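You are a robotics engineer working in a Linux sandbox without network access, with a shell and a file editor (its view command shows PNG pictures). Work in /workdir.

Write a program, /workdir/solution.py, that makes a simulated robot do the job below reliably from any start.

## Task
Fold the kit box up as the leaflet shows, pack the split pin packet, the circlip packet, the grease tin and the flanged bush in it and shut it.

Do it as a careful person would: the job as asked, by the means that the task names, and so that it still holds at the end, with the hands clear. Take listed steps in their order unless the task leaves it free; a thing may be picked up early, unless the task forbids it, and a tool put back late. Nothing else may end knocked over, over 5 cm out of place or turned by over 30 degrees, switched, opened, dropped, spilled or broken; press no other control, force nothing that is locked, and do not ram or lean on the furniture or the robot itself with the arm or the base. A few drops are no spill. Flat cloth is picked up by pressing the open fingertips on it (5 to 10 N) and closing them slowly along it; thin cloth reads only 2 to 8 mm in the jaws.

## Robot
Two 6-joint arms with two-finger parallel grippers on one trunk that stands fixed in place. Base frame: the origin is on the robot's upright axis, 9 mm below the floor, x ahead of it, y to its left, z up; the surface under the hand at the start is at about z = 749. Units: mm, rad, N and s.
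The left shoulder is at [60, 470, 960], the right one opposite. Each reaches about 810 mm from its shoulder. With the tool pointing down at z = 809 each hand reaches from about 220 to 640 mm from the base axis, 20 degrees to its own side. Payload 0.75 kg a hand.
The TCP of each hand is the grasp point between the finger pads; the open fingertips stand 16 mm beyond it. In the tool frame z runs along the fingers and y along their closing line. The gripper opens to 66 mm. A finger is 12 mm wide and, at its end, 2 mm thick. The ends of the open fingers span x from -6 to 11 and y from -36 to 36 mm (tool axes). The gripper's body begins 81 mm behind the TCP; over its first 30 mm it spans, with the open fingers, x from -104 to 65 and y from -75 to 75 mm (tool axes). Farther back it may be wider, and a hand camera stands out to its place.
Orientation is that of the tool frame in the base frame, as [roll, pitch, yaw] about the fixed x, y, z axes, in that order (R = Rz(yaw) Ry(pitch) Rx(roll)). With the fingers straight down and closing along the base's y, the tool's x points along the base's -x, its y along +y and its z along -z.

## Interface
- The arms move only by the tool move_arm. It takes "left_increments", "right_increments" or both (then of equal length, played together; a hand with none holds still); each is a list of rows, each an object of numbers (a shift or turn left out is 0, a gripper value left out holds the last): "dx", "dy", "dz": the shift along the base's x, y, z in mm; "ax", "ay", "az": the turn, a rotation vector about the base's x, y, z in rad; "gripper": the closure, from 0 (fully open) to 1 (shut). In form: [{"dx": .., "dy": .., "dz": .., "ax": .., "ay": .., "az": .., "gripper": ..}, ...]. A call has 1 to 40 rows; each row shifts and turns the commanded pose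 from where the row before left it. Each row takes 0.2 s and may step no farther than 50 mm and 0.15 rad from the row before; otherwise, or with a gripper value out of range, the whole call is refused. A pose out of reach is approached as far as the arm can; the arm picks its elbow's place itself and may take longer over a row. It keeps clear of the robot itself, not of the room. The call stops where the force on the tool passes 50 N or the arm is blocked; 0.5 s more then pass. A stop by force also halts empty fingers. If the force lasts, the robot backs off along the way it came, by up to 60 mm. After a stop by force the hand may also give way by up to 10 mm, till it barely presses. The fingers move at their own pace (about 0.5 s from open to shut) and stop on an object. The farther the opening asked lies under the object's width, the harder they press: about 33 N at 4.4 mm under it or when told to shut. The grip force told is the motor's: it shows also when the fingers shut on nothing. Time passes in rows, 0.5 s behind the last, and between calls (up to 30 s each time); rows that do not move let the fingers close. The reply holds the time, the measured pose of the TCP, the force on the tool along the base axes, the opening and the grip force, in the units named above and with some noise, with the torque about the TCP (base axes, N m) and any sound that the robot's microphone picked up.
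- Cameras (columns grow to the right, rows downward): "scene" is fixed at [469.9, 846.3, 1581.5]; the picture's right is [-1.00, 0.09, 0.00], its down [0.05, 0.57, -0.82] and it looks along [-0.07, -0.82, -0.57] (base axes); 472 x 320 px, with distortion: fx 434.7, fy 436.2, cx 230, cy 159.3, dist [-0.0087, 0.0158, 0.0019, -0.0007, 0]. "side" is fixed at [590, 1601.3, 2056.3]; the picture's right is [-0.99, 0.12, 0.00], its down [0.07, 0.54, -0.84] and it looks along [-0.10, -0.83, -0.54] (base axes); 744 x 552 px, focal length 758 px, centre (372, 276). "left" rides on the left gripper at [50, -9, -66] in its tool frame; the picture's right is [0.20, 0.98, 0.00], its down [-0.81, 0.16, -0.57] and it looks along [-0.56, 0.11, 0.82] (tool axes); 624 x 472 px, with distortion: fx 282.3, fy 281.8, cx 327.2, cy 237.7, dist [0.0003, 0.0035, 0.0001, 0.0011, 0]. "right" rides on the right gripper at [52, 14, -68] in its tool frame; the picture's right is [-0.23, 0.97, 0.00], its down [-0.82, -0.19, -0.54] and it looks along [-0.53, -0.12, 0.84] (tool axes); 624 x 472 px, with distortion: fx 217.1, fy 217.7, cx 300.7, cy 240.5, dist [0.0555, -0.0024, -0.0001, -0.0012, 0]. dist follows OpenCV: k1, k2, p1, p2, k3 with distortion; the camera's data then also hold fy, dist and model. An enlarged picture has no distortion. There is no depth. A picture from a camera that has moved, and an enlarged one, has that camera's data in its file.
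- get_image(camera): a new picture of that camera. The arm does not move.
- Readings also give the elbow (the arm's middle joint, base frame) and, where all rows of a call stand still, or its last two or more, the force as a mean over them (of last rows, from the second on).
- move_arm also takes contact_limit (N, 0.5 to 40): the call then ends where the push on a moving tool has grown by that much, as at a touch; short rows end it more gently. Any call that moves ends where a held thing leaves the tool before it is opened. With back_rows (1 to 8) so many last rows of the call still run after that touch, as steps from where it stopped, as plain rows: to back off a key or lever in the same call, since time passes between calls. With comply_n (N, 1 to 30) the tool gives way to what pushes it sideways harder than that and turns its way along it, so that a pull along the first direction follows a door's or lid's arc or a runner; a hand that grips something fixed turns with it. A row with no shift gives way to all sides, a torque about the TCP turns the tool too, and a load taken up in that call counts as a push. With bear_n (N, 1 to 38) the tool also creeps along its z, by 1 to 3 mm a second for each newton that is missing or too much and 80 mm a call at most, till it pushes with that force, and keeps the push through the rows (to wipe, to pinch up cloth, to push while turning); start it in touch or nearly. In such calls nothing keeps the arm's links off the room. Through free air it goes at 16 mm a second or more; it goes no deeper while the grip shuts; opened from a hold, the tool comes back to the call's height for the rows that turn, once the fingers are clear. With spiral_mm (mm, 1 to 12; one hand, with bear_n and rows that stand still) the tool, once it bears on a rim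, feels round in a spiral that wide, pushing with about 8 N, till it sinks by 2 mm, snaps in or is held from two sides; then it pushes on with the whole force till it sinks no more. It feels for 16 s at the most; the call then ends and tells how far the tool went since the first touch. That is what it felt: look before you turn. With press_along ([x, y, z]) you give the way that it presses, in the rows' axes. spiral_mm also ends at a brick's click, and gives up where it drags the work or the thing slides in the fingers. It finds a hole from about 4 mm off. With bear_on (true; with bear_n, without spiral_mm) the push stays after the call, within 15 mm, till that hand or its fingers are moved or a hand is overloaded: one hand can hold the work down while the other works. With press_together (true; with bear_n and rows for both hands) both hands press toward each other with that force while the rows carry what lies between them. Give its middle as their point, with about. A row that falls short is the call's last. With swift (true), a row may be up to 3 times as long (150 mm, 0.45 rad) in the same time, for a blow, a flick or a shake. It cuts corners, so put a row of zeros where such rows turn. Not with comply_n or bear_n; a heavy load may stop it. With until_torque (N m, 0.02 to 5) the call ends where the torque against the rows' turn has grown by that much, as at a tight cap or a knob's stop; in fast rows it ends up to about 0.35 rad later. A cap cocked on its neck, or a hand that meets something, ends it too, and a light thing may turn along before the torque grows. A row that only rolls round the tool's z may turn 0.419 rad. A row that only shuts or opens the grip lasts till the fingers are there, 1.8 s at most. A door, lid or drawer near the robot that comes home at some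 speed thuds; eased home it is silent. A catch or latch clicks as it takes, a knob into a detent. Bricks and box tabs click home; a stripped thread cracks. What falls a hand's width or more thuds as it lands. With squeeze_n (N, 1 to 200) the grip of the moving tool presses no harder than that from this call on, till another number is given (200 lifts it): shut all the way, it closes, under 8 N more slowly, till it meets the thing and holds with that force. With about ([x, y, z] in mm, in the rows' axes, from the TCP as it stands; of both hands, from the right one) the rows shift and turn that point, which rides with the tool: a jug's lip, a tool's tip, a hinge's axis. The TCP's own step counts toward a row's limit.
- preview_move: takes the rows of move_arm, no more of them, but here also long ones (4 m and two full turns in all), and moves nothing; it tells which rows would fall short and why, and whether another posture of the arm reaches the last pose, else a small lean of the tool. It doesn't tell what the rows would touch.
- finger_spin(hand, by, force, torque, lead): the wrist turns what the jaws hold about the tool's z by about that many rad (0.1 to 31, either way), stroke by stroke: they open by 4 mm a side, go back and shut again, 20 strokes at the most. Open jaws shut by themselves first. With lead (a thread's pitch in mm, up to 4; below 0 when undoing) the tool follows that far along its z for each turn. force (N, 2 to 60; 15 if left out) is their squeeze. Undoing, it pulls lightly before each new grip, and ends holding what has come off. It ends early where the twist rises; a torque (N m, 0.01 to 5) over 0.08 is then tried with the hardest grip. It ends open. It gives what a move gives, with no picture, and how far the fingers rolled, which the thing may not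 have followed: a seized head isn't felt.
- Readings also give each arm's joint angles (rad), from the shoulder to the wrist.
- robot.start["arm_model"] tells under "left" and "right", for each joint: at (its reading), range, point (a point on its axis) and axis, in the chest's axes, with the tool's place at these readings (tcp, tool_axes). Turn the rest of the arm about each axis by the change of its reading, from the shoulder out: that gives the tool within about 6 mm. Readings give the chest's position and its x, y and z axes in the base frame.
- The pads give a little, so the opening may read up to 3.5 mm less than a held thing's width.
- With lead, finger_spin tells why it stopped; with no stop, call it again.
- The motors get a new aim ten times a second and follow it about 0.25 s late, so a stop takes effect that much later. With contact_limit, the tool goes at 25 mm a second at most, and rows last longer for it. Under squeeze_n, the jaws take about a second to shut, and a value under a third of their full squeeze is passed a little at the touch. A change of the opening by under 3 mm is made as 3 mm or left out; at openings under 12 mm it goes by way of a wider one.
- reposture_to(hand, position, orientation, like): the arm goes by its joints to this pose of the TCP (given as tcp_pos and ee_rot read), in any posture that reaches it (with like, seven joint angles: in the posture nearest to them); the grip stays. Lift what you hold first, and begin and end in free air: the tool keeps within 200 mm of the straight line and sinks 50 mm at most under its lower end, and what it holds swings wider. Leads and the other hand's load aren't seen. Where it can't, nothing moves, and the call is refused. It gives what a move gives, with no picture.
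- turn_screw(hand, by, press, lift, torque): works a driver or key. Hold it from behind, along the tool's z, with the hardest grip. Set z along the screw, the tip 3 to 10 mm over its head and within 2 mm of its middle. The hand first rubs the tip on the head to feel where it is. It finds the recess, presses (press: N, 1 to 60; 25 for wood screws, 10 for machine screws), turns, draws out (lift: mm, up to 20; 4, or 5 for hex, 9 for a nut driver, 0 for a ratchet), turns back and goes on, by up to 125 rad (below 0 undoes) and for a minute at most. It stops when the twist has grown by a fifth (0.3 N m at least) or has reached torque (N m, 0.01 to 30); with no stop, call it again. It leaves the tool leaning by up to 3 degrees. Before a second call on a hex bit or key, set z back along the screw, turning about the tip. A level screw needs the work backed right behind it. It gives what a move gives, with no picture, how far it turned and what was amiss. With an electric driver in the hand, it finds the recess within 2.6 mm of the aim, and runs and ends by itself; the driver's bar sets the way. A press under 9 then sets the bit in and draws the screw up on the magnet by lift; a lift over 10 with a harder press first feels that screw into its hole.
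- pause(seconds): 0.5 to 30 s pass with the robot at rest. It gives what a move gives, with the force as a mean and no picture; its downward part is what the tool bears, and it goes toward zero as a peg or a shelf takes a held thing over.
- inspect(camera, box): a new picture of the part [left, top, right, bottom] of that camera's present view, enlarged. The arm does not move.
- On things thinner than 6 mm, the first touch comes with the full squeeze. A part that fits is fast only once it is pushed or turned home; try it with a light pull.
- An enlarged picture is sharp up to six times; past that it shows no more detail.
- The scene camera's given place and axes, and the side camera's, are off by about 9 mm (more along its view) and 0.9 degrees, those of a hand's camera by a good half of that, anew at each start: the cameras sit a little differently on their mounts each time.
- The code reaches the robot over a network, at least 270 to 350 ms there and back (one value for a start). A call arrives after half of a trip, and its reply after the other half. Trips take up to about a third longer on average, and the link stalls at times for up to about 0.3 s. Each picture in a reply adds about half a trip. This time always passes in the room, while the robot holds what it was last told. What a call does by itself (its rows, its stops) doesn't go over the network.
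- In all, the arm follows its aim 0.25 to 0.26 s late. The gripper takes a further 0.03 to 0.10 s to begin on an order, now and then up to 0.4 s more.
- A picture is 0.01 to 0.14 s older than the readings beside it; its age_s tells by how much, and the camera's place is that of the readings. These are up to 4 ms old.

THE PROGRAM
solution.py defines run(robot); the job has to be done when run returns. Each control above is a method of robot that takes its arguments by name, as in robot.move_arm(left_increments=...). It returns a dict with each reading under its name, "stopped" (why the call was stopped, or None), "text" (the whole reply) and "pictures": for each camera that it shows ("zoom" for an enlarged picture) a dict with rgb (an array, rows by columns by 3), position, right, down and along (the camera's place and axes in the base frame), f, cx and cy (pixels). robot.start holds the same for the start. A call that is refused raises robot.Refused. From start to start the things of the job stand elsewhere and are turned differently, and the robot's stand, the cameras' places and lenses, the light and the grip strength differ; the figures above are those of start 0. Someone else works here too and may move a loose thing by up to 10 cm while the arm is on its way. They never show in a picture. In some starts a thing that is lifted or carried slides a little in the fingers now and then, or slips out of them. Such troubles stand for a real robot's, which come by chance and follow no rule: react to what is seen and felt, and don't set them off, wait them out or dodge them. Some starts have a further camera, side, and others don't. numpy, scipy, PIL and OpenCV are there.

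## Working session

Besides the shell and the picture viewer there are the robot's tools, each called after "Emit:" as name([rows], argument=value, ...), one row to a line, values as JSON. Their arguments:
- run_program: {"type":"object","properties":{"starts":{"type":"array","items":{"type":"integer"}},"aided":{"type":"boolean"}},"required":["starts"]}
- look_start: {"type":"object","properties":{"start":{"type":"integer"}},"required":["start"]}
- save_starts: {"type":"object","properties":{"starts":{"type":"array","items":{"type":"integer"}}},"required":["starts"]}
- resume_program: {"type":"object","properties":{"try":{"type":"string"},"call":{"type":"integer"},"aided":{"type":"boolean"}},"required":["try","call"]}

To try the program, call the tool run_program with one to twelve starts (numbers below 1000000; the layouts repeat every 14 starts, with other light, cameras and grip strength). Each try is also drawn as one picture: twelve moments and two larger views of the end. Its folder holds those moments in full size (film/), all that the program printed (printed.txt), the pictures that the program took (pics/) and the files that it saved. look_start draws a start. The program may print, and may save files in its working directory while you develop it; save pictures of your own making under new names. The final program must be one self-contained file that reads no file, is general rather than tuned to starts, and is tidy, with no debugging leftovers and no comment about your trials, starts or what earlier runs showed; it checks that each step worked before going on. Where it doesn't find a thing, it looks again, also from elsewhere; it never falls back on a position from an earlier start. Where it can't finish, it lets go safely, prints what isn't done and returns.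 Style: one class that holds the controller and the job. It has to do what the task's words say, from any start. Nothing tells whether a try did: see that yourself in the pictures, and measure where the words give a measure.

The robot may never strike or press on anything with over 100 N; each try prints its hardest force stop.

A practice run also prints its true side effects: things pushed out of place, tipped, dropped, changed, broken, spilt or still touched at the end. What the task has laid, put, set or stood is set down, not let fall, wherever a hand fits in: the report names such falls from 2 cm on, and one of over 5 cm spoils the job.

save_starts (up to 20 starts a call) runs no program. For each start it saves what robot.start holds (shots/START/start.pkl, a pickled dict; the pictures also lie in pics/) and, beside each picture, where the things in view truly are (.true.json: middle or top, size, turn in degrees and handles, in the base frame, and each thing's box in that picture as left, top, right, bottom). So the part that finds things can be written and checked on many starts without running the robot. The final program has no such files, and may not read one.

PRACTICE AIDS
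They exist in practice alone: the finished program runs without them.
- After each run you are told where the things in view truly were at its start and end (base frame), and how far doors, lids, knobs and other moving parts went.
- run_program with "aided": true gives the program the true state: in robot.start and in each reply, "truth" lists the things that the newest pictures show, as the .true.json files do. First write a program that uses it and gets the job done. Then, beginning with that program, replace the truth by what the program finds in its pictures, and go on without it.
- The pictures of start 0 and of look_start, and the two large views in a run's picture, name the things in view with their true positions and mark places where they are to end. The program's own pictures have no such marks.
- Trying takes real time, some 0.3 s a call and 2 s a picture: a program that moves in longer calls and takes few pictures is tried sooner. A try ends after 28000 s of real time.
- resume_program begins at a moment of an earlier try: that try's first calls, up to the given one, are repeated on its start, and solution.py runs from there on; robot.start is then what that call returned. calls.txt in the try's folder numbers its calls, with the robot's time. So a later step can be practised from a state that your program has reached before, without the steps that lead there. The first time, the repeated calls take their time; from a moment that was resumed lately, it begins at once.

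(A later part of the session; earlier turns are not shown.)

```bash
cd /workdir; sed -n 760,1069p dev/job.py
```

```text
        margins = self.margins(boxes, points)
        worst = np.max([(gap - margins['tray']) * (points[:, 2] < 22), gap - margins['leaflet'], -40 - margins['edge'],
                        (170 - margins['platform']) * (points[:, 2] > 15)], axis=(0, 2))
        return np.maximum(worst, 0)

    def best_place(self, steps):
        """Where the box should lie for the first of these steps, and if it can be, for the next ones too."""
        action, wishes = steps[0][1:3]
        best = self.rehearse(action, self.box) + 2 - self.shortfall(self.box[None], wishes)[0] / 8, self.box
        self.tried = [round(max(best[0], -99))]
        if best[0] > 6:
            return self.box
        boxes = np.array([pose(rz(rad(yaw)), (x, y, self.box[2, 3])) for x in range(230, 460, 12)
                          for y in range(-380, 0, 12) for yaw in range(-170, -84, 5)])
        cost = self.shortfall(boxes, wishes) + self.apart(boxes, self.box) / 25
        cost += sum(.25 * .75 ** k * np.minimum(self.shortfall(boxes, step[2]), 40) for k, step in enumerate(steps[1:5]))
        boxes, cost = boxes[cost < cost.min() + 110], cost[cost < cost.min() + 110]
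        cost += self.crowding(boxes, 18) ** 2 / 8
        boxes, cost = boxes[cost.argsort()[:400]], np.sort(cost)[:400]
        cost += 3 * np.max([self.crowding(np.array([blend(self.box, box, share) for box in boxes]), 0) for share in (.3, .6)], 0)
        least = cost.min()
        for count in range(20):
            box, loss = boxes[cost.argmin()], (cost.min() - least) / 8
            if best[0] > 6 - loss - count / 2 or np.isinf(loss):
                break
            room = self.rehearse(action, box)
            self.tried.append((round(cost.min()), round(max(room, -99))))
            best = max(best, (min(room, 8) - loss, box), key=lambda entry: entry[0])
            cost[self.apart(boxes, box) < 20] = np.inf
        return best[1]

    @staticmethod
    def apart(boxes, box):
        return norm((boxes - box)[..., :2, 3], axis=-1) + 150 * norm((boxes - box)[..., :2, 0], axis=-1)

    def relocate(self, target):
        for _ in range(4):
            gap = self.apart(self.box, target)
            if gap < 12:
                return
            self.note('move to', target[:2, 3], round(deg(heading(target))), self.tried)
            self.clear(LEFT)
            if max(self.fold['side', 1], self.fold['side', -1], self.fold['wing', 1]) > 60:
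                self.carry(target)
            else:
                self.shift(target)
                if self.apart(self.box, target) > max(.6 * gap, 25):
                    self.fold_wing(('wing', 1))

    def map_things(self, tray=True):
        """The points that the hands keep clear of."""
        self.things = put(self.leaflet, [LEAFLET * [x, up, up] for x in np.linspace(-1, 1, 19) for up in np.linspace(0, 1, 14)])
        if tray:
            filled = np.r_[border(TRAY, 10)[0] + 9 * EZ, lattice([(-84, 84), (-102, 102), (18, 18)], 21)]
            self.things = np.r_[self.things, put(self.tray, filled)]

    def survey(self):
        shots = [self.shoot(hand) for hand in HANDS]
        self.park(LEFT)
        self.find_blank()
        shots += self.calibrate()
        self.take_stock(shots)

    def take_stock(self, shots):
        for shot in shots:
            shot['pose'] = self.tip_at(shot['name'], shot['q']) @ inv(TIP) @ self.mount[shot['name']]
        taken = [(put(self.box, (0, y, 0)), 185) for y in (-100, 0, 100, 200)]
        self.leaflet, self.tray = self.find_leaflet(shots), self.find_tray(shots, self.box, 550, taken)
        if self.leaflet is None or self.tray is None:
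            raise RuntimeError('the tray or the leaflet is not to be seen')
        self.edge = pose(rz(heading(self.box + self.tray + self.leaflet)), put(self.box, (0, -178, 0)))
        self.parts, self.packed = [], {}
        self.map_things()

    # ------------------------------------------------------------------ packing

    def parts_on(self, where, shot):
        """The parts that a picture shows in the box, on the tray, or on the tray and the bench round it."""
        ground, outside = raised(self.tray, TRAY_FLOOR), (np.abs(GRID) - TRAY)[..., :2].max(2)
        zones = [outside < 2]
        if where == 'box':
            ground, zones = raised(self.box, CARD), [(np.abs(GRID - 3 * EY) < (99, 65, 1)).all(2)]
        elif where == 'bench':
            card = cv2.resize(cv2.dilate(self.shadow(shot, self.fold).astype('u1'), disc(1)), shot['free'].shape[::-1])
            shot, zones = dict(shot, free=shot['free'] * (1 - card)), [outside < 9, outside > -7]
        parts = [dict(part, where=where) for part in self.find_parts(shot, ground, zones)]
        return [part for part in parts if part['frame'][0, 3] > 190 and self.margins(part['frame'][None], np.zeros((1, 3)))['leaflet'] > 10]

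    def hover(self, hand, place, distance, view=0):
        """A picture of a place from above; the views differ in how the hand is turned."""
        def path(lean, roll):
            return [pose(self.pointing(hand, place, lean, 0, roll), place) @ pose(place=(distance / 6, 0, -distance))]
        self.clear(OTHER[hand])
        options = ranked(costs(range(0, 41, 5), .2), costs(range(-90, 91, 30), .06, (0, 60, -60)[view % 3]))
        self.reach(hand, path(*self.choose(hand, path, options))[0], OPEN, 0)
        return self.shoot(hand)

    @staticmethod
    def near(part, others, gap=15):
        return [other for other in others if norm((other['frame'] - part['frame'])[:2, 3]) < gap]

    def scan(self):
        """Finds the parts that are still to be packed: on the tray, on the bench or astray in the box."""
        place, missing = self.tray[:3, 3], len(SLOTS) - len(self.packed)
        shot = self.hover(min(HANDS, key=lambda hand: norm(place - self.shoulder[hand])), place, 290, self.attempt)
        self.log('scan', [shot])
        tray = self.find_tray([shot], self.tray, 300)
        self.tray = self.tray if tray is None else tray
        parts = sorted(self.parts_on('tray', shot), key=lambda part: (not part['round'], -part['sides'][1]))
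        if len(parts) < missing:
            parts += [part for part in self.parts_on('bench', shot) if not self.near(part, parts, 25)]
            inside = self.parts_on('box', self.hover(RIGHT, self.box[:3, 3], 220, self.attempt))
            parts[:0] = [part for part in inside if len(inside) > len(self.packed) and not self.near(part, self.packed_parts())]
        self.parts = parts[:missing]
        if not parts:
            raise RuntimeError('no part is to be seen')
        self.note('scan', round(self.share, 2), [(part['frame'][:2, 3].round(), part['sides'].round(), part['round'], part['where']) for part in self.parts])

    def packed_parts(self):
        return [dict(part, frame=self.box @ part['frame']) for part in self.packed.values()]

    @staticmethod
    def part_cloud(part):
        ring = border(part['sides'] / 2, 4)[0]
        return put(part['frame'], (unit(ring) * part['sides'][1] / 2 if part['round'] else ring) + PART_HEIGHT * EZ)

    def ferry(self, part, hands):
        """The hand, and its poses, that best take a part from where it lies to a free place in the box."""
        others = [self.part_cloud(other) for other in self.parts[1:] + self.packed_parts()]
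        card, plans, spare = np.concatenate([self.card_cloud(), *others]), [], self.spare
        free = [slot for slot in range(len(SLOTS)) if slot not in self.packed]
        free = [slot for slot in free if (slot < 2) == part['round']] or free
        places = {(slot, shift): abs(shift) / 9 + slot % 2 * (6 if slot < 2 else 0)
                  for slot in free for shift in ((0,) if slot < 2 else (0, 9, 18, -9))}

        def opening(skew):
            return min((part['sides'][0] + 12) / np.cos(rad(skew)) + abs(skew) / 6, OPEN)

        def take(twist, skew, tilt, lean):
            tip = part['frame'] @ pose(rz(rad(twist + skew))) @ held((0, 0, 0), tilt, 1, lean)
            ends = put(inv(self.tray) @ tip, [(x, y * opening(skew), 0) for x in (-6, 6) for y in (-.5, .5)])
            outside = (np.abs(ends) - TRAY)[:, :2].max(1)
            ground = np.where((-11 < outside) & (outside < 20), 11, TRAY_FLOOR)
            tip = raised(tip, max((ground + 2 - ends[:, 2]).max(), 5))
            return [tip, backed(tip, 90), raised(tip, 70)]

        def leave(place, twist, tilt, lean):
            spot = np.r_[SLOTS[place[0]], CARD] + place[1] * EY
            tip = self.box @ pose(rz(rad(twist)), spot) @ held((0, 0, 7 + abs(tilt) / 4), tilt, 1, lean)
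            return [tip, raised(tip, 70)]
        twists, skews = (range(0, 360, 30), (0,)) if part['round'] else ((0, 180), range(-24, 25, 12))
        grips = ranked(costs(twists), costs(skews, .3), costs(range(-15, 16, 5), .6), costs(range(-40, 41, 5), .2))
        for hand in hands:
            self.spare, rigid = 18, self.arm_cloud(OTHER[hand], self.parked(OTHER[hand]))
            try:
                _, skew, tilt, lean = first = self.choose(hand, take, grips, opening(0), rigid, card)
                turns = (0, -15, 15, -30, 30, -45, 45) if part['round'] else (0, -6, 6)
                options = ranked(places, {half + twist + skew / 2: abs(twist) / turns[-1] for half in (0, 180) for twist in turns},
                                 costs(range(tilt - 10, tilt + 11, 5), .5, tilt), costs(range(lean - 20, lean + 21, 5), .3, lean))
                last = self.choose(hand, leave, options, opening(0) - 4, rigid, card, 0)
            except RuntimeError:
                continue
            start, end = take(*first)[0], leave(*last)[0]
            low = put(end @ inv(start) @ part['frame'], border(part['sides'] / 2, 10)[0])[:, 2].min() - self.box[2, 3] - CARD
            plans.append((self.spare - np.abs(first[1:]) @ (.3, .6, .2), self.spare, hand, start, raised(end, -low), opening(skew), last[0][0]))
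        if not plans:
            raise RuntimeError('no hand can take the part to the box')
        _, least, *plan = max(plans, key=lambda plan: plan[0])
        self.spare = min(spare, least)
        return plan

    def holds(self, hand):
        return self.now[hand + '_gripper_width'] > 10

    def transfer(self, hand, take, leave, width):
        """Carries a part over and lays it down; if the hand does not get down there, it brings the part back."""
        self.reach(hand, raised(take, 25), width, 0)
        self.move(hand, take, speed=30, free=False)
        self.move(hand, width=0, free=False)
        self.wait(1)
        self.tell('grip', hand)
        for target in (leave, take):
            if self.holds(hand):
                self.move(hand, raised(self.wanted(hand), 30), speed=50, push=(0, 0, 0), free=False)
            if self.holds(hand):
                self.reach(hand, raised(target, 45), 0, 25)
            if not self.holds(hand):
                raise RuntimeError('the part is not in the fingers')
            self.move(hand, target, speed=25, push=-2 * EZ)
            self.tell('laid', hand)
            if (self.tip(hand) - target)[2, 3] < 12:
                break
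        self.move(hand, width=self.now[hand + '_gripper_width'] + 8, push=(0, 0, 0), free=False)
        self.move(hand, raised(target, 75), speed=60)
        if target is take:
            raise RuntimeError('the part did not go into the box')

    def pack(self):
        part = self.parts[0]
        if part['where'] == 'box' and self.attempt > 2:
            return self.count_in(part, min(set(range(len(SLOTS))) - set(self.packed),
                                           key=lambda slot: norm(put(self.box, (*SLOTS[slot], 0)) - part['frame'][:3, 3])))
        self.map_things(tray=False)
        hand, take, *_ = self.ferry(part, HANDS)
        if self.dry:
            return
        self.clear(OTHER[hand])
        self.squeeze = 12 if part['round'] else 6
        self.reach(hand, backed(take, 90), OPEN, 0)
        shot = self.shoot(hand)
        self.log('near', [shot])
        near = self.near(part, self.parts_on(part['where'], shot))
        if not near:
            raise RuntimeError('the part is not where it was')
        if near[0]['whole']:
            part = dict(near[0], round=part['round'], frame=pose(part['frame'][:3, :3], near[0]['frame'][:3, 3]) if part['round'] else near[0]['frame'])
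        self.note('part', part['frame'][:2, 3], part['sides'], near[0]['whole'])
        hand, take, leave, width, slot = self.ferry(part, [hand])
        self.transfer(hand, take, leave, width)
        self.move(hand, width=OPEN)
        shot, part = self.shoot(hand), dict(part, frame=leave @ inv(take) @ part['frame'])
        self.log('laid', [shot])
        near = self.near(part, self.parts_on('box', shot), 20) or self.near(part, self.parts_on('box', self.hover(RIGHT, self.box[:3, 3], 220)), 20)
        if not near:
            raise RuntimeError('the part is not seen in the box')
        self.note('seen', put(inv(self.box), near[0]['frame'][:3, 3]), near[0]['sides'])
        self.count_in(dict(part, frame=near[0]['frame']), slot)

    def count_in(self, part, slot):
        self.packed, self.parts = {**self.packed, slot: dict(part, frame=inv(self.box) @ part['frame'])}, self.parts[1:]

    # ------------------------------------------------------------------ the whole job

    def let_go(self):
        """Frees the hands, last the one that holds the box down."""
        for hand in sorted(HANDS, key=self.pressing):
            width = min(self.now[hand + '_gripper_width'] + (15 if self.fast or hand == LEFT else OPEN), OPEN)
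            for way in (backed(raised(self.tip(hand), 25), 35), raised(self.tip(hand), 50)):
                try:
                    self.move(hand, self.tip(hand), push=(0, 0, 0), free=False)
                    self.move(hand, raised(self.wanted(hand), 5), width=width, free=False)
                    self.move(hand, way, speed=40)
                    break
                except (RuntimeError, self.robot.Refused) as error:
                    print(f'letting go: {error}')

    def review(self):
        """Takes the hands away and sees anew how the box stands."""
        self.let_go()
        self.parts = []
        self.map_things()
        self.look()
        for hand in HANDS:
            self.clear(hand)
        shots = self.glance() + [self.hover(RIGHT, put(self.box, (0, 60, 30)), 240)]
        self.refit(shots)

    def work(self):
        """Goes on with the first step that is not done, and returns the names of those left."""
        steps, tries, upset = self.steps(), [], False
        while True:
            try:
                if upset:
                    self.review()
                left = [step for step in steps if not step[3]()]
                if not left or tries.count(left[0][0]) == 6:
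                    return [step[0] for step in left]
                name, action = left[0][:2]
                self.attempt, upset = tries.count(name), False
                tries.append(name)
                self.begin(steps.index(left[0]), name)
                if action is type(self).pack and not self.parts:
                    self.scan()
                self.relocate(self.best_place(left))
                action(self)
                self.map_things()
            except (RuntimeError, self.robot.Refused) as error:
                print(f'{tries[-1]}: {error}')
                if upset:
                    return [step[0] for step in steps if not step[3]()]
                upset = True

    def steps(self):
        """The job: for each step its name, its action, where it wants the box, and its check."""
        def panel(name, action, angle, *wishes):
            return (f"fold the {'right' if name[1] > 0 else 'left'} {name[0]}", lambda job: action(job, name), wishes,
                    lambda: self.fold[name] > angle)
        kind = type(self)
        return [
            panel(('side', 1), kind.fold_side, 68, ('platform', 150, 10, 225), ('platform', 146, -128, 190), (RIGHT, 0, 0, -500)),
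            panel(('side', -1), kind.fold_side, 68, (RIGHT, -150, 0, -565), ('tray', -150, 0, 40), ('platform', 110, -128, 190)),
            panel(('back ear', 1), kind.fold_ear, 62, ('platform', 110, 68, 280), ('platform', -80, -100, 280), (LEFT, -80, -100, -650)),
            panel(('back ear', -1), kind.fold_ear, 62, (RIGHT, -110, 68, -530), ('platform', -80, -100, 290), (LEFT, -80, -100, -650)),
            panel(('front ear', 1), kind.fold_ear, 62, ('platform', 110, -68, 272), (LEFT, -80, -100, -670)),
            panel(('front ear', -1), kind.fold_ear, 62, (RIGHT, -110, -68, -530), ('platform', -40, -160, 280), (LEFT, -80, -160, -650)),
            ('crease the front wall', kind.start_front,
             [('platform', 96, -165, 194), ('platform', -120, -200, 280), ('edge', 0, -175, 0), (RIGHT, 0, -145, -565), (LEFT, -85, -150, -675)],
             lambda: sum(self.fold[name] for name in FRONT) > 24),
            ('lock the front wall', kind.fold_front,
             [('platform', 96, -165, 198), ('platform', -120, -200, 245), (LEFT, -80, 0, -755), (RIGHT, 40, -70, -540)],
             lambda: 'front' in self.fast),
            panel(('wing', 1), kind.fold_wing, 87, ('platform', 138, 200, 260), (RIGHT, 0, 200, -440), ('leaflet', 138, 200, 70)),
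            panel(('wing', -1), kind.fold_wing, 87, (RIGHT, -138, 200, -560), ('tray', -138, 200, 40), ('leaflet', -138, 200, 70)),
            ('raise the back wall', kind.raise_back,
             [(RIGHT, 0, 294, -560), ('leaflet', 0, 294, 70), (LEFT, -100, 0, -690), (LEFT, -400, 0, -740)],
             lambda: self.fold['back'] + self.fold['lid'] > 33),
            *[(f'pack part {count} of 4', kind.pack, [(LEFT, 0, 0, -670)] * (norm(self.tray[:2, 3] - self.shoulder[RIGHT][:2]) > 640).item(),
               lambda count=count: len(self.packed) >= count) for count in (1, 2, 3, 4)],
            ('shut the lid', kind.shut, [(LEFT, -55, -63, -680), ('platform', -55, -180, 230), (RIGHT, 0, 200, -520)],
             lambda: self.fold['back'] + self.fold['lid'] > 174)]
```

```bash
cd /workdir; cat dev/see.py; cat tmp/sum.py tmp/st.py tmp/ed.py
```

```text
from core import *

TRAY = np.array([93.0, 112.0, 13.0])                   # half its sides along the rim, and the rim's height
TRAY_FLOOR, PART_HEIGHT = 3.5, 17.5
LEAFLET = np.array([210.0, 155.0, 265.0])              # half its width, and its top edge from its foot
SHAPES = {('front', 'top', 'inner'): ((0, 0, 0), (0, 30, 8), (25, 45, 10), (52, 50, 15), (52, 60, 50), (52, 45, 105), (90, 86, 94)),
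          ('back', 'lid', 'flap'): ((0, 0, 0), (0, 0, 45), (20, 10, 48), (40, 6, 48), (40, 25, 55), (5, 25, 55), (48, 43, 55),
                                    (69, 47, 55), (86, 60, 55), (86, 79, 92), (89, 91, 86))}
GRID = lattice([(-240, 240), (-240, 240), (0, 0)], 1).reshape(481, 481, 3)
CORNERS = (np.repeat(range(len(PANELS)), 12),
           np.concatenate([np.c_[np.resize(panel[3], (12, 2)), [CARD / 2] * 12] for panel in PANELS.values()]))


def border(half, step):
    """Points round a rectangle, and the way out at each."""
    rows = [(side * half[k] * way + along * np.cross(way, EZ), side * way)
            for k, way in enumerate((EX, EY)) for side in (1, -1)
            for along in np.linspace(6 - half[1 - k], half[1 - k] - 6, int(2 * half[1 - k] / step))]
    return np.array(rows).transpose(1, 0, 2)


def disc(radius):
    return cv2.getStructuringElement(cv2.MORPH_ELLIPSE, (2 * radius + 1,) * 2)


def outlines(mask):
    return cv2.findContours(mask, cv2.RETR_EXTERNAL, cv2.CHAIN_APPROX_NONE)[0]


class See(Core):
    fast = ()

    def find_leaflet(self, shots):
        """The middle of the leaflet's foot, by its bright border and its dark drawings."""
        marks = [(x, 4, 0, -1) for x in range(-200, 201, 20)]
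        marks += [(210 * side, up, side, 0) for side in (1, -1) for up in (17, 50, 85, 145, 230)] * 2
        marks += [(x, up, 0, way) for x in range(60, 141, 20) for up, way in ((17, 1), (85, -1))]
        marks += [(middle + side * half, up, -side, 0) for side in (1, -1) for middle, half, up in (
            (100, 48, 50), (-100, 56, 50), (-52, 34, 145), (50, 30, 145), (150, 45, 145), (-150, 42, 230))]
        x, up, *ways = np.array(marks, float).T
        level = self.box[2, 3] * EZ
        share, place = self.search(shots, 'light', .04, np.c_[x, up / 2, up * .866] + level, np.c_[(*ways, 0 * x)],
                                   ((0, 1200), (-1000, 600)), rad(np.arange(-210, -20, 2.5)), 8)
        self.share = share
        return place @ pose(place=level) if share > .3 else None

    def find_tray(self, shots, about, reach, taken=()):
        points, ways = border(TRAY, 10)
        points, ways, level = np.r_[points + 4 * ways, points - 4 * ways], np.r_[-ways, ways], self.box[2, 3] * EZ
        points += level + 11 * EZ
        for reach, yaws, step in ((reach, np.arange(-45, 45, 3), 4), (170, np.arange(-3, 4), 2.5)):
            share, about = self.search(shots, 'light', .015, points, ways, np.add.outer(about[:2, 3], (-reach, reach)),
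                                       heading(about) + rad(yaws), step, taken=taken)
        self.share = share
        return about @ pose(place=level) if share > .2 else None

    def stand_out(self, shot, ground, zones, height):
        """Where, at a height over the ground, the picture differs from each zone's plain colour, and where it sees at all."""
        spots = self.pixels(shot, put(inv(shot['pose']) @ ground, GRID + height * EZ)).astype('f4')
        sight = cv2.remap(shot['free'], spots, None, cv2.INTER_NEAREST) > .99
        view = np.log(cv2.GaussianBlur(cv2.remap(shot['rgb'], spots, None, cv2.INTER_LINEAR), (0, 0), .8) + 15.)
        zones = [zone for zone in zones if (sight & zone).sum() > 3000]
        odd = sight & np.any(zones, 0)
        for zone in zones:
            view -= np.median(view[sight & zone], 0)
            for _ in range(3):
                plain = sight & zone & (np.ptp(view, axis=2) < .15) & (np.abs(view.mean(2)) < .25)
                view -= (GRID + EZ) @ np.linalg.lstsq((GRID + EZ)[plain], view[plain], rcond=None)[0]
            odd &= ~zone | (np.hypot(np.ptp(view, axis=2), np.maximum(view.mean(2), 0)) > .25)
        odd = cv2.morphologyEx(cv2.morphologyEx(odd.astype('u1'), cv2.MORPH_CLOSE, disc(2)), cv2.MORPH_OPEN, disc(1))
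        for ring in outlines(odd):
            cv2.fillPoly(odd, [cv2.convexHull(ring) if np.ptp(ring, axis=0).max() < 60 else ring], 1)
        return odd, sight

    def find_parts(self, shot, ground, zones):
        """The footprints of the parts that lie on a ground made of plain zones."""
        solid, sight = np.all([self.stand_out(shot, ground, zones, height) for height in (1, PART_HEIGHT)], 0).astype('u1')
        sight, parts = cv2.erode(sight, disc(2)), []
        self.solid = solid.copy()
        for core in (13, 6):
            gap, owner = cv2.distanceTransformWithLabels(1 - cv2.erode(solid, disc(core)), cv2.DIST_L2, 5)
            for label in range(1, owner.max() + 1):
                blob = cv2.morphologyEx(solid * (owner == label) * (gap < 1.35 * core), cv2.MORPH_OPEN, disc(4))
                ring = max(outlines(blob), key=len)[:, 0, ::-1]
                middle, sides, angle = cv2.minAreaRect(GRID[tuple(ring.T)][:, :2].astype('f4'))
                if min(sides) < 58 and 30 < max(sides) < 82:
                    parts.append(dict(frame=ground @ pose(rz(rad(angle + 90 * (sides[0] > sides[1]))), (*middle, 0)),
                                      sides=np.sort(sides), whole=sight[tuple(ring.T)].all(),
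                                      round=core > 6 and cv2.contourArea(cv2.convexHull(ring)) < .86 * sides[0] * sides[1]))
            solid *= gap > 1.5 * core
        return parts

    # ------------------------------------------------------------------ the half folded box

    def locate(self, shots, skip, reach, step):
        """Searches round the box's last place for where its rims fit best."""
        moves = lattice([(-reach, reach)] * 2 + [(-reach, reach)], step)
        boxes = np.array([self.box @ pose(rz(a / 160), (x, y, 0)) for x, y, a in moves])
        score = -norm(moves, axis=1) / reach * .1
        for shot in shots:
            owner, flat, outward, alone = self.rims(shot, self.box, self.fold, 2)
            keep, frames, views = alone & ~np.isin(owner, skip), self.frames(self.fold), inv(shot['pose']) @ boxes
            inner, outer = (self.pixels(shot, self.folded(frames, owner, flat + way * outward)[keep] @ views[:, :3, :3].transpose(0, 2, 1)
                                        + views[:, None, :3, 3]) for way in (-step, step))
            score += (np.clip(sample(shot['hue'], inner) - sample(shot['hue'], outer), -.06, .06)
                      * sample(shot['free'], inner) * sample(shot['free'], outer)).sum(1)
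        self.box = boxes[score.argmax()]

    def shadow(self, shot, fold):
        """The card's outline in a picture of a quarter of the size."""
        mask, view = np.zeros(shot['free'][::4, ::4].shape, 'u1'), inv(shot['pose']) @ self.box
        spots = self.pixels(shot, put(view, self.folded(self.frames(fold), *CORNERS)))
        for ring in np.clip(4 * spots, -1e5, 1e5).astype('i4').reshape(len(PANELS), -1, 2):
            cv2.fillConvexPoly(mask, cv2.convexHull(ring), 1, shift=4)
        return mask > 0

    def tint(self, shot):
        """For each pixel of that size: its area in square cm, counted against the card where it lacks the card's colour."""
        hue, free, inside = shot['hue'][::4, ::4], shot['free'][::4, ::4] > .99, self.shadow(shot, self.fold)
        if min((free & inside).sum(), (free & ~inside).sum()) < 200:
            return 0 * hue
        card, ground = np.percentile(hue[free & inside], 60), np.percentile(hue[free & ~inside], 40)
        area = (.4 * norm(shot['pose'][:3, 3] - put(self.box, (0, 0, 25))) / shot['f']) ** 2
        return free * min(area, .2) * np.clip((4 * hue - 2 * card - 2 * ground) / max(card - ground, .06), -1, 1)

    def evidence(self, shots, fold):
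        """How well the pictures bear these folds out, by the card's rims and its outline."""
        finds = [self.match(shot, self.box, fold, 2.5, 2) for shot in shots]
        return sum(2 * np.minimum(found['strength'] / 8, 1).sum() - .7 * len(found['sought'])
                   + .5 * shot['tint'][self.shadow(shot, fold)].sum() for shot, found in zip(shots, finds))

    def refine(self, shots, spread, reaches):
        """Fits the box's place and folds to the rims; returns the share found and each fold's uncertainty."""
        box, fold = self.box, np.array([self.fold[name] for name in CREASES])
        scale = np.r_[.05, 8, 8, [spread[name] for name in CREASES], [1.2] * 3 * len(shots)]

        def errors(x):
            y = x * scale
            self.box, self.fold = box @ pose(rz(y[0]), (*y[1:3], 0)), dict(zip(CREASES, fold + y[3:3 + len(fold)]))
            frames = self.frames(self.fold)
            parts = [self.misses(shot, found, pose(place=slip) @ inv(shot['pose']) @ self.box, frames)
                     for shot, found, slip in zip(shots, finds, y[3 + len(fold):].reshape(-1, 3))]
            gaps = np.concatenate(parts) / reach * 3
            return np.r_[np.sign(gaps) * np.sqrt(np.log1p(gaps ** 2)) * .7, x]
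        x = np.zeros(len(scale))
        for reach in reaches:
            finds = [self.match(shot, self.box, self.fold, reach) for shot in shots]
            fit = least_squares(errors, x, max_nfev=8)
            x = fit.x
            rest = errors(x)[:-len(x)]
        doubt = np.sqrt(np.diag(inv(fit.jac.T @ fit.jac))) * scale
        return (np.abs(rest) < .8).sum() / (sum(len(found['sought']) for found in finds) + 30), dict(zip(CREASES, doubt[3:]))

    def fit(self, shots, changed):
        """The box's place and folds from pictures, where the creases named may be far from their guess."""
        moving = set(changed)
        for name in CREASES:
            if PANELS[name][0] in moving:
                moving.add(name)
        skip, start = [k for k, name in enumerate(PANELS) if name in moving], (self.box, self.fold)
        for reach, step in ((24, 4), (126, 7)):
            self.box, self.fold = start
            self.locate(shots, skip, reach, step)
            self.refine(shots, dict.fromkeys(CREASES, .5), (6, 3))
            for shot in shots:
                shot['tint'] = self.tint(shot)
            for name in sorted(changed, key=CREASES.index) + [name for name in CREASES if name not in self.fast]:
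                guess, rate = start[1][name], .12 if name in changed else .3
                angles = {self.fold[name], *np.arange(0, max(guess + 25, 30 * (name in changed)), 5 if name in changed else 8.)}
                self.fold = max(({**self.fold, name: angle} for angle in angles),
                                key=lambda fold: self.evidence(shots, fold) - rate * min(abs(fold[name] - guess), 30)
                                - 4 * (name not in changed and fold[name] != self.fold[name]))
            loose = [name for name in CREASES if name in changed or abs(self.fold[name] - start[1][name]) > 3]
            share, doubt = self.refine(shots, {name: 8 if name in loose else 1 for name in CREASES}, (5, 3, 2))
            if share > .35:
                break
        self.fold = {name: start[1][name] if name in self.fast else angle * (angle > 3.5) for name, angle in self.fold.items()}
        return share, doubt

    def refit(self, shots):
        """As fit, for a box that may have sprung into any of its usual shapes."""
        self.fit(shots, ())
        for names, shapes in SHAPES.items():
            if names[0] not in self.fast:
                self.fold = max([self.fold] + [{**self.fold, **dict(zip(names, shape))} for shape in shapes],
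                                key=lambda fold: self.evidence(shots, fold))
                self.fit(shots, names)

    def glance(self):
        middle = put(self.box, (0, 50, 25))
        shots = [self.shoot(camera, middle, 240) for camera in self.fixed]
        for hand in HANDS:
            if unit(put(inv(self.tip(hand) @ inv(TIP) @ self.mount[hand]), middle))[2] > .3 and norm((self.tip(hand)[:3, 3] - middle)[:2]) < 330:
                shots.append(self.shoot(hand))
        return shots
import sys,glob,re
for d in sorted(glob.glob(f'/workdir/runs/{sys.argv[1]}_start*')):
    n=int(d.split('start')[1]);o=f'{n}(L{n%14}):'
    for l in open(d+'/full.txt'):
        m=re.match(r'STEP (\d+).*call (\d+)',l)
        if m: o+=f' {m[1]}'+(f'@{m[2]}' if int(m[1])>5 else '')
        elif 'move to' in l: o+='m'
        elif 'BADPOSE' in l: o+=' <'+re.search(r'BADPOSE.*?\] \S+',l)[0]+'>'
        elif 'slip stop' in l or 'out of reach' in l or 'SOUND' in l and 'click' not in l: o+=' <'+l.strip()[:50]+'>'
        elif not l.startswith((' ','[','MARK','blank','calib')): o+=' <<'+l.strip()[:150]+'>>'
    print(o)
import sys,re,glob
# st.py run step(s) pattern [starts]: lines of full.txt within these steps
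steps=sys.argv[2].split(',');pat=re.compile(sys.argv[3])
for d in sorted(glob.glob(f'/workdir/runs/{sys.argv[1]}_start*')):
    n=d.split('start')[1]
    if sys.argv[4:] and n not in sys.argv[4:]: continue
    on=False;print('==',n)
    for l in open(d+'/full.txt'):
        m=re.match(r'STEP (\d+).*call (\d+)',l)
        if m: on=m[1] in steps or '@'+m[2] in steps
        elif on and pat.search(l):
            l=re.sub(r'-?\d+\.\d*',lambda x:str(round(float(x[0]))) if not x[0].startswith('0.') or len(x[0])<4 else x[0],l)
            print(re.sub(r'\[ ','[',' '.join(l.split())).replace(' y0 t0','').replace(' y-0 t0','').replace('box[0 0 0]','')[:200])
def sub(path,*pairs):
    t=open(path).read()
    for a,b in zip(pairs[::2],pairs[1::2]):
        if isinstance(a,tuple):
            i=t.index(a[0]);j=t.index(a[1],i+1);t=t[:i]+b+t[j:]
        else:
            assert t.count(a)==1,(t.count(a),a);t=t.replace(a,b)
    open(path,'w').write(t)
```

```bash
cd /workdir; sed -n '/STEP 6/,$p' runs/081_start167/full.txt | cut -c1-210 | head -120
```

```text
STEP 6 crease the front wall t=570 call 253
   choose r (1, 25, -10) card 14
   choose l (-85, 40, 10, -30) thing -1
   choose r (1, 0, -10) card 14
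   choose l (-85, 45, 0, -30) thing -4
   choose r (1, 0, 0) card 9
   choose l (-85, 40, 0, -15) thing -1
   choose r (1, 25, 0) card 5
   choose l (-60, 40, 0, -30) thing 4
   choose r (1, 0, 10) card 3
   choose l (-60, 40, -10, -15) thing 3
[267] down: box[-1 -2 0] y0 t0 | r [ 24.3 -143.9 4.8] e[-0.7 0.8 3. ] F[ 4 1 21] w65 g0
[269] caught: box[-2 1 0] y0 t0 | r [ 24. -145.1 4.3] e[-1. -0.4 2.5] F[ 4 2 33] w58 g0
[271] prised: box[-1 12 0] y1 t0 | r [ 27.8 -133.6 10.8] e[ 2.8 8.9 -2.5] F[ 2 -3 21] w52 g0
crease the front wall: the edge did not come up
[281] look 0.62: box[1 0 0] y-0 t0
   choose r (0, 0)  18
[294] review: box[-1 -1 0] y-0 t0
STEP 6 crease the front wall t=653 call 294
   choose r (1, 25, -10) card 14
   choose l (-85, 45, 0, 0) thing -2
   choose r (1, 0, -10) card 14
   choose l (-85, 45, -20, 0) thing -2
   choose r (1, 0, 0) card 9
   choose l (-85, 40, 0, -15) thing 1
   choose r (1, 25, 0) card 5
   choose l (-85, 40, -10, 0) thing 3
   choose r (1, 0, 10) card 3
   choose l (-85, 40, -10, 0) thing 3
[306] down: box[-1 -1 0] y-0 t0 | r [ 25. -144.6 1.9] e[-0. 0.1 0.5] F[1 0 9] w66 g0
[308] caught: box[-1 3 0] y-0 t0 | r [ 25.2 -146.8 1.5] e[ 0.2 -2.1 0.1] F[ 3 -1 24] w58 g0
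[309] prised: box[-5 13 0] y1 t0 | r [ 25.3 -135.6 10.1] e[ 0.3 6.9 -3.2] F[ 4 -5 24] w52 g0
crease the front wall: the edge did not come up
[319] look 0.62: box[0 1 0] y-0 t0
   choose r (0, 0)  18
[334] review: box[-2 -1 0] y-0 t0
STEP 6 crease the front wall t=747 call 334
   move to [ 374. -308.] -140 [-1, (17, 3), (24, 2), (25, 1), (25, 2), (27, 1)]
   choose r (('side', -1), 0, 1, 0)  18
[338] carried: box[ 2 -43 1] y-2 t1 | r [-103.9 -38.6 29.9] e[-1.1 1. 0.8] F[-4 2 -2] w2 g19
[343] look 0.67: box[0 0 0] y-0 t0
   choose r (1, 25, -10) card 14
   choose l (-85, 45, 0, 0) thing -3
   choose r (1, 0, -10) card 15
   choose r (1, 0, 0) card 8
   choose l (-85, 40, 0, -15) thing -3
   choose r (1, 25, 0) card 5
   choose l (-60, 40, 0, -30) thing 3
   choose r (1, 0, 10) card 3
   choose l (-60, 40, -10, -15) thing 3
[353] down: box[-1 -1 0] y-0 t0 | r [ 23. -145.1 2.1] e[-2. -0.4 -0.1] F[0 1 6] w66 g1
[355] caught: box[0 0 0] y-0 t0 | r [ 23. -145.7 2.1] e[-2. -1. -0.1] F[ 0 0 20] w59 g5
[356] prised: box[-2 8 0] y2 t0 inner=11 top=12 | r [ 25.7 -136.2 11.6] e[ 0.7 6.3 -1.6] F[ 0 -4 24] w58 g10
[357] under: box[0 4 0] y1 t0 | l [ -53.8 -152.4 18.1] e[ 0.5 -1.7 -0. ] F[-2 -6 1] w30 g1 | r [ 25.2 -139.6 11.7] e[ 0.2 9.1 -1.5] F[-1 -3 26] w58 g13
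[361] leaned: box[ 4 13 0] y-0 t0 inner=6 top=7 | l [ -56.4 -152.1 16.6] e[-2.1 -1.4 -1.6] F[-2 -5 1] w30 g1 | r [ 26.1 -133.5 21.7] e[ 1.1 7.9 -1.9] F[ 2 2 20] w64 g0
[362] top: box[ 6 16 0] y-2 t0 inner=-1 top=21 | l [ -66.6 -110.7 66.5] e[-12.4 11.6 15. ] F[-1 -7 0] w29 g0 | r [ 25.4 -131.1 21.4] e[ 0.4 10.3 -2.1] F[ 3 2 20] w64 g0
[371] look 0.59: box[0 2 0] y-0 t0
STEP 6 crease the front wall t=848 call 371
   choose r (1, 25, -10) card 14
   choose l (-85, 45, 0, 0) thing -2
   choose r (1, 0, -10) card 15
   choose l (-85, 45, 0, -30) thing -4
   choose r (1, 0, 0) card 10
   choose l (-85, 40, 0, -15) thing 1
   choose r (1, 25, 0) card 6
   choose l (-85, 40, 0, 0) thing 1
   choose r (1, 0, 10) card 2
   choose l (-85, 40, 0, -15) thing 2
[385] down: box[0 0 0] y-0 t0 | r [ 2. -144.1 2.3] e[ 2. 0.6 -0.3] F[ 6 1 17] w65 g0
[387] caught: box[ 0 -3 0] y-0 t0 | r [ 1.8 -145.2 2.2] e[ 1.8 -0.5 -0.5] F[ 4 -1 26] w58 g1
[388] prised: box[-5 3 0] y2 t0 inner=7 top=38 | r [ 1.8 -136.2 11.7] e[ 1.8 6.2 -2.3] F[ 2 -6 28] w55 g6
[389] under: box[ 9 14 0] y-5 t0 | l [ -88. -146.3 27.6] e[-6. 3.3 9.5] F[ -5 -15 10] w29 g0 | r [ -0.5 -124.9 11.6] e[-0.5 23.9 -2.5] F[ 5 6 31] w55 g4
[393] leaned: box[16 12 0] y-9 t0 inner=4 top=30 | l [ -92.8 -147.4 19.2] e[-10.8 2.2 1.1] F[-3 -5 3] w29 g0 | r [ -1.2 -125.8 22. ] e[-1.2 15.6 -2.3] F[ 3 5 24] w64 g0
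[394] top: box[16 12 0] y-9 t0 inner=1 top=22 | l [ -91.7 -111.8 64.2] e[-9.6 9.4 12.7] F[-1 -6 1] w29 g0 | r [ -1.4 -126. 22. ] e[-1.4 15.4 -2.3] F[ 3 4 23] w64 g0
[403] look 0.67: box[0 0 0] y-0 t0
STEP 6 crease the front wall t=937 call 403
   move to [ 374. -308.] -140 [0, (17, 2), (18, 1), (20, 0), (23, 1), (24, -99), (24, 2), (25, 2)]
   choose r (('side', -1), 0, 1, 0)  18
[415] carried: box[-17 -22 0] y11 t0 Ls=78 | r [-122.5 -43.6 28.1] e[-0.2 -1.1 -0.9] F[3 0 1] w2 g20
[420] look 0.68: box[0 0 0] y0 t0
   choose r (1, 25, -10) card 15
   choose l (-85, 45, 0, 0) thing -3
   choose r (1, 0, -10) card 15
   choose r (1, 0, 0) card 10
   choose l (-85, 40, 0, -15) thing -3
   choose r (1, 25, 0) card 6
   choose l (-60, 40, 0, -30) thing 3
   choose r (1, 0, 10) card 2
   choose l (-60, 40, -10, -15) thing 3
[430] down: box[0 0 0] y0 t0 | r [ 25. -144.5 1.9] e[-0. 0.3 0.5] F[ 2 3 12] w66 g0
[432] caught: box[0 0 0] y0 t0 | r [ 25.1 -147. 1.8] e[ 0.1 -2.3 0.4] F[ 2 0 23] w58 g0
[433] prised: box[-2 10 0] y1 t0 inner=3 top=29 | r [ 26. -134.8 10.9] e[ 1. 7.7 -2.3] F[-1 -5 23] w54 g0
[434] under: box[-2 3 0] y1 t0 | l [ -53.7 -151.1 18.2] e[ 0.6 -0.4 0.1] F[-1 -5 2] w29 g0 | r [ 26.2 -142. 11. ] e[ 1.2 8.2 -2.3] F[-1 -4 24] w54 g0
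[438] leaned: box[-2 9 0] y1 t0 inner=1 top=23 | l [ -53.7 -151.3 18.2] e[ 0.6 -0.5 0. ] F[-1 -5 1] w29 g0 | r [ 25.7 -135.7 21.6] e[ 0.7 5.7 -1.9] F[ 2 0 22] w64 g0
[439] top: box[-1 10 0] y1 t0 inner=11 top=64 | l [ -54.9 -118.3 56.1] e[-0.6 4.1 4.5] F[ -1 -11 -2] w30 g2 | r [ 25.5 -135.4 21.6] e[ 0.5 6. -2. ] F[ 1 1 22] w64 g0
[448] look 0.57: box[0 0 0] y-0 t0 inner=1 top=32
STEP 7 lock the front wall t=1057 call 448
   move to [ 398. -260.] -110 [-99, (32, 5)]
   choose r (('side', -1), 0, 1, 0)  18
[455] carried: box[-48 -33 0] y30 t0 | r [-141.3 -88. 29.1] e[0.2 0.7 0.3] F[ 2 -1 3] w2 g20
[460] look 0.73: box[0 0 0] y-0 t0
   choose r (-1, 55, 0, 8)  18
   choose l (-85, 35, 10, -10, -30) platform 3
   choose r ((20, 25), 0, -60, 0) card 17
   choose l (-85, 30, 10, -20, -15) card 4
   choose r ((20, 25), 0, -60, 0) card 17
   choose l (-85, 30, 20, -10, -30) card 5
   choose r ((20, 25), 0, -60, 0) card 17
   choose l (-85, 35, 0, -20, -15) platform 1
   choose r ((20, 25), 0, -60, 0) thing 16
   choose l (-85, 30, 20, -20, -15) card 4
   choose r ((20, 25), 0, -60, 0) card 17
   choose l (-85, 30, 0, -30, 0) platform 1
   choose r ((20, 25), 0, -60, 0) card 17
[472] front: box[0 2 0] y-1 t0 front=22 inner=4 top=47 | l [-76.3 -97.8 55.1] e[-4.9 1. -5. ] F[ 4 0 -4] w66 g0 | r [22.3 25.6 2.3] e[ 2.3 0.6 -0.7] F[-3 2 30] w66 g0
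[473] front: box[0 4 0] y-2 t0 Lfe=96 Rfe=95 Rs=79 front=85 top=58 | l [-79.2 -36.5 85.1] e[-5.4 3.9 4.7] F[-4 -4 12] w65 g0 | r [23. 26.6 2.3] e[ 3. 1.6 -0.7] F[-1 2 23] w66 g0
[477] look 0.68 BAD Lfe 79/97 BAD Rfe 79/95: box[1 0 0] y0 t0
[483] look 0.64 BAD Lfe 79/97 BAD top 65/58 BAD Rfe 79/96: box[ 0 -1 0] y0 t0
   choose r (-1, 55, 0, 8) limits 16
[489] hook: box[ 0 -2 0] y0 t0 Lfe=91 Ls=91 Rfe=91 Rs=90 front=80 inner=42 top=77 | r [ 53.7 -59.3 44.3] e[0.3 0.3 3.8] F[ 2 0 25] w47 g0
```

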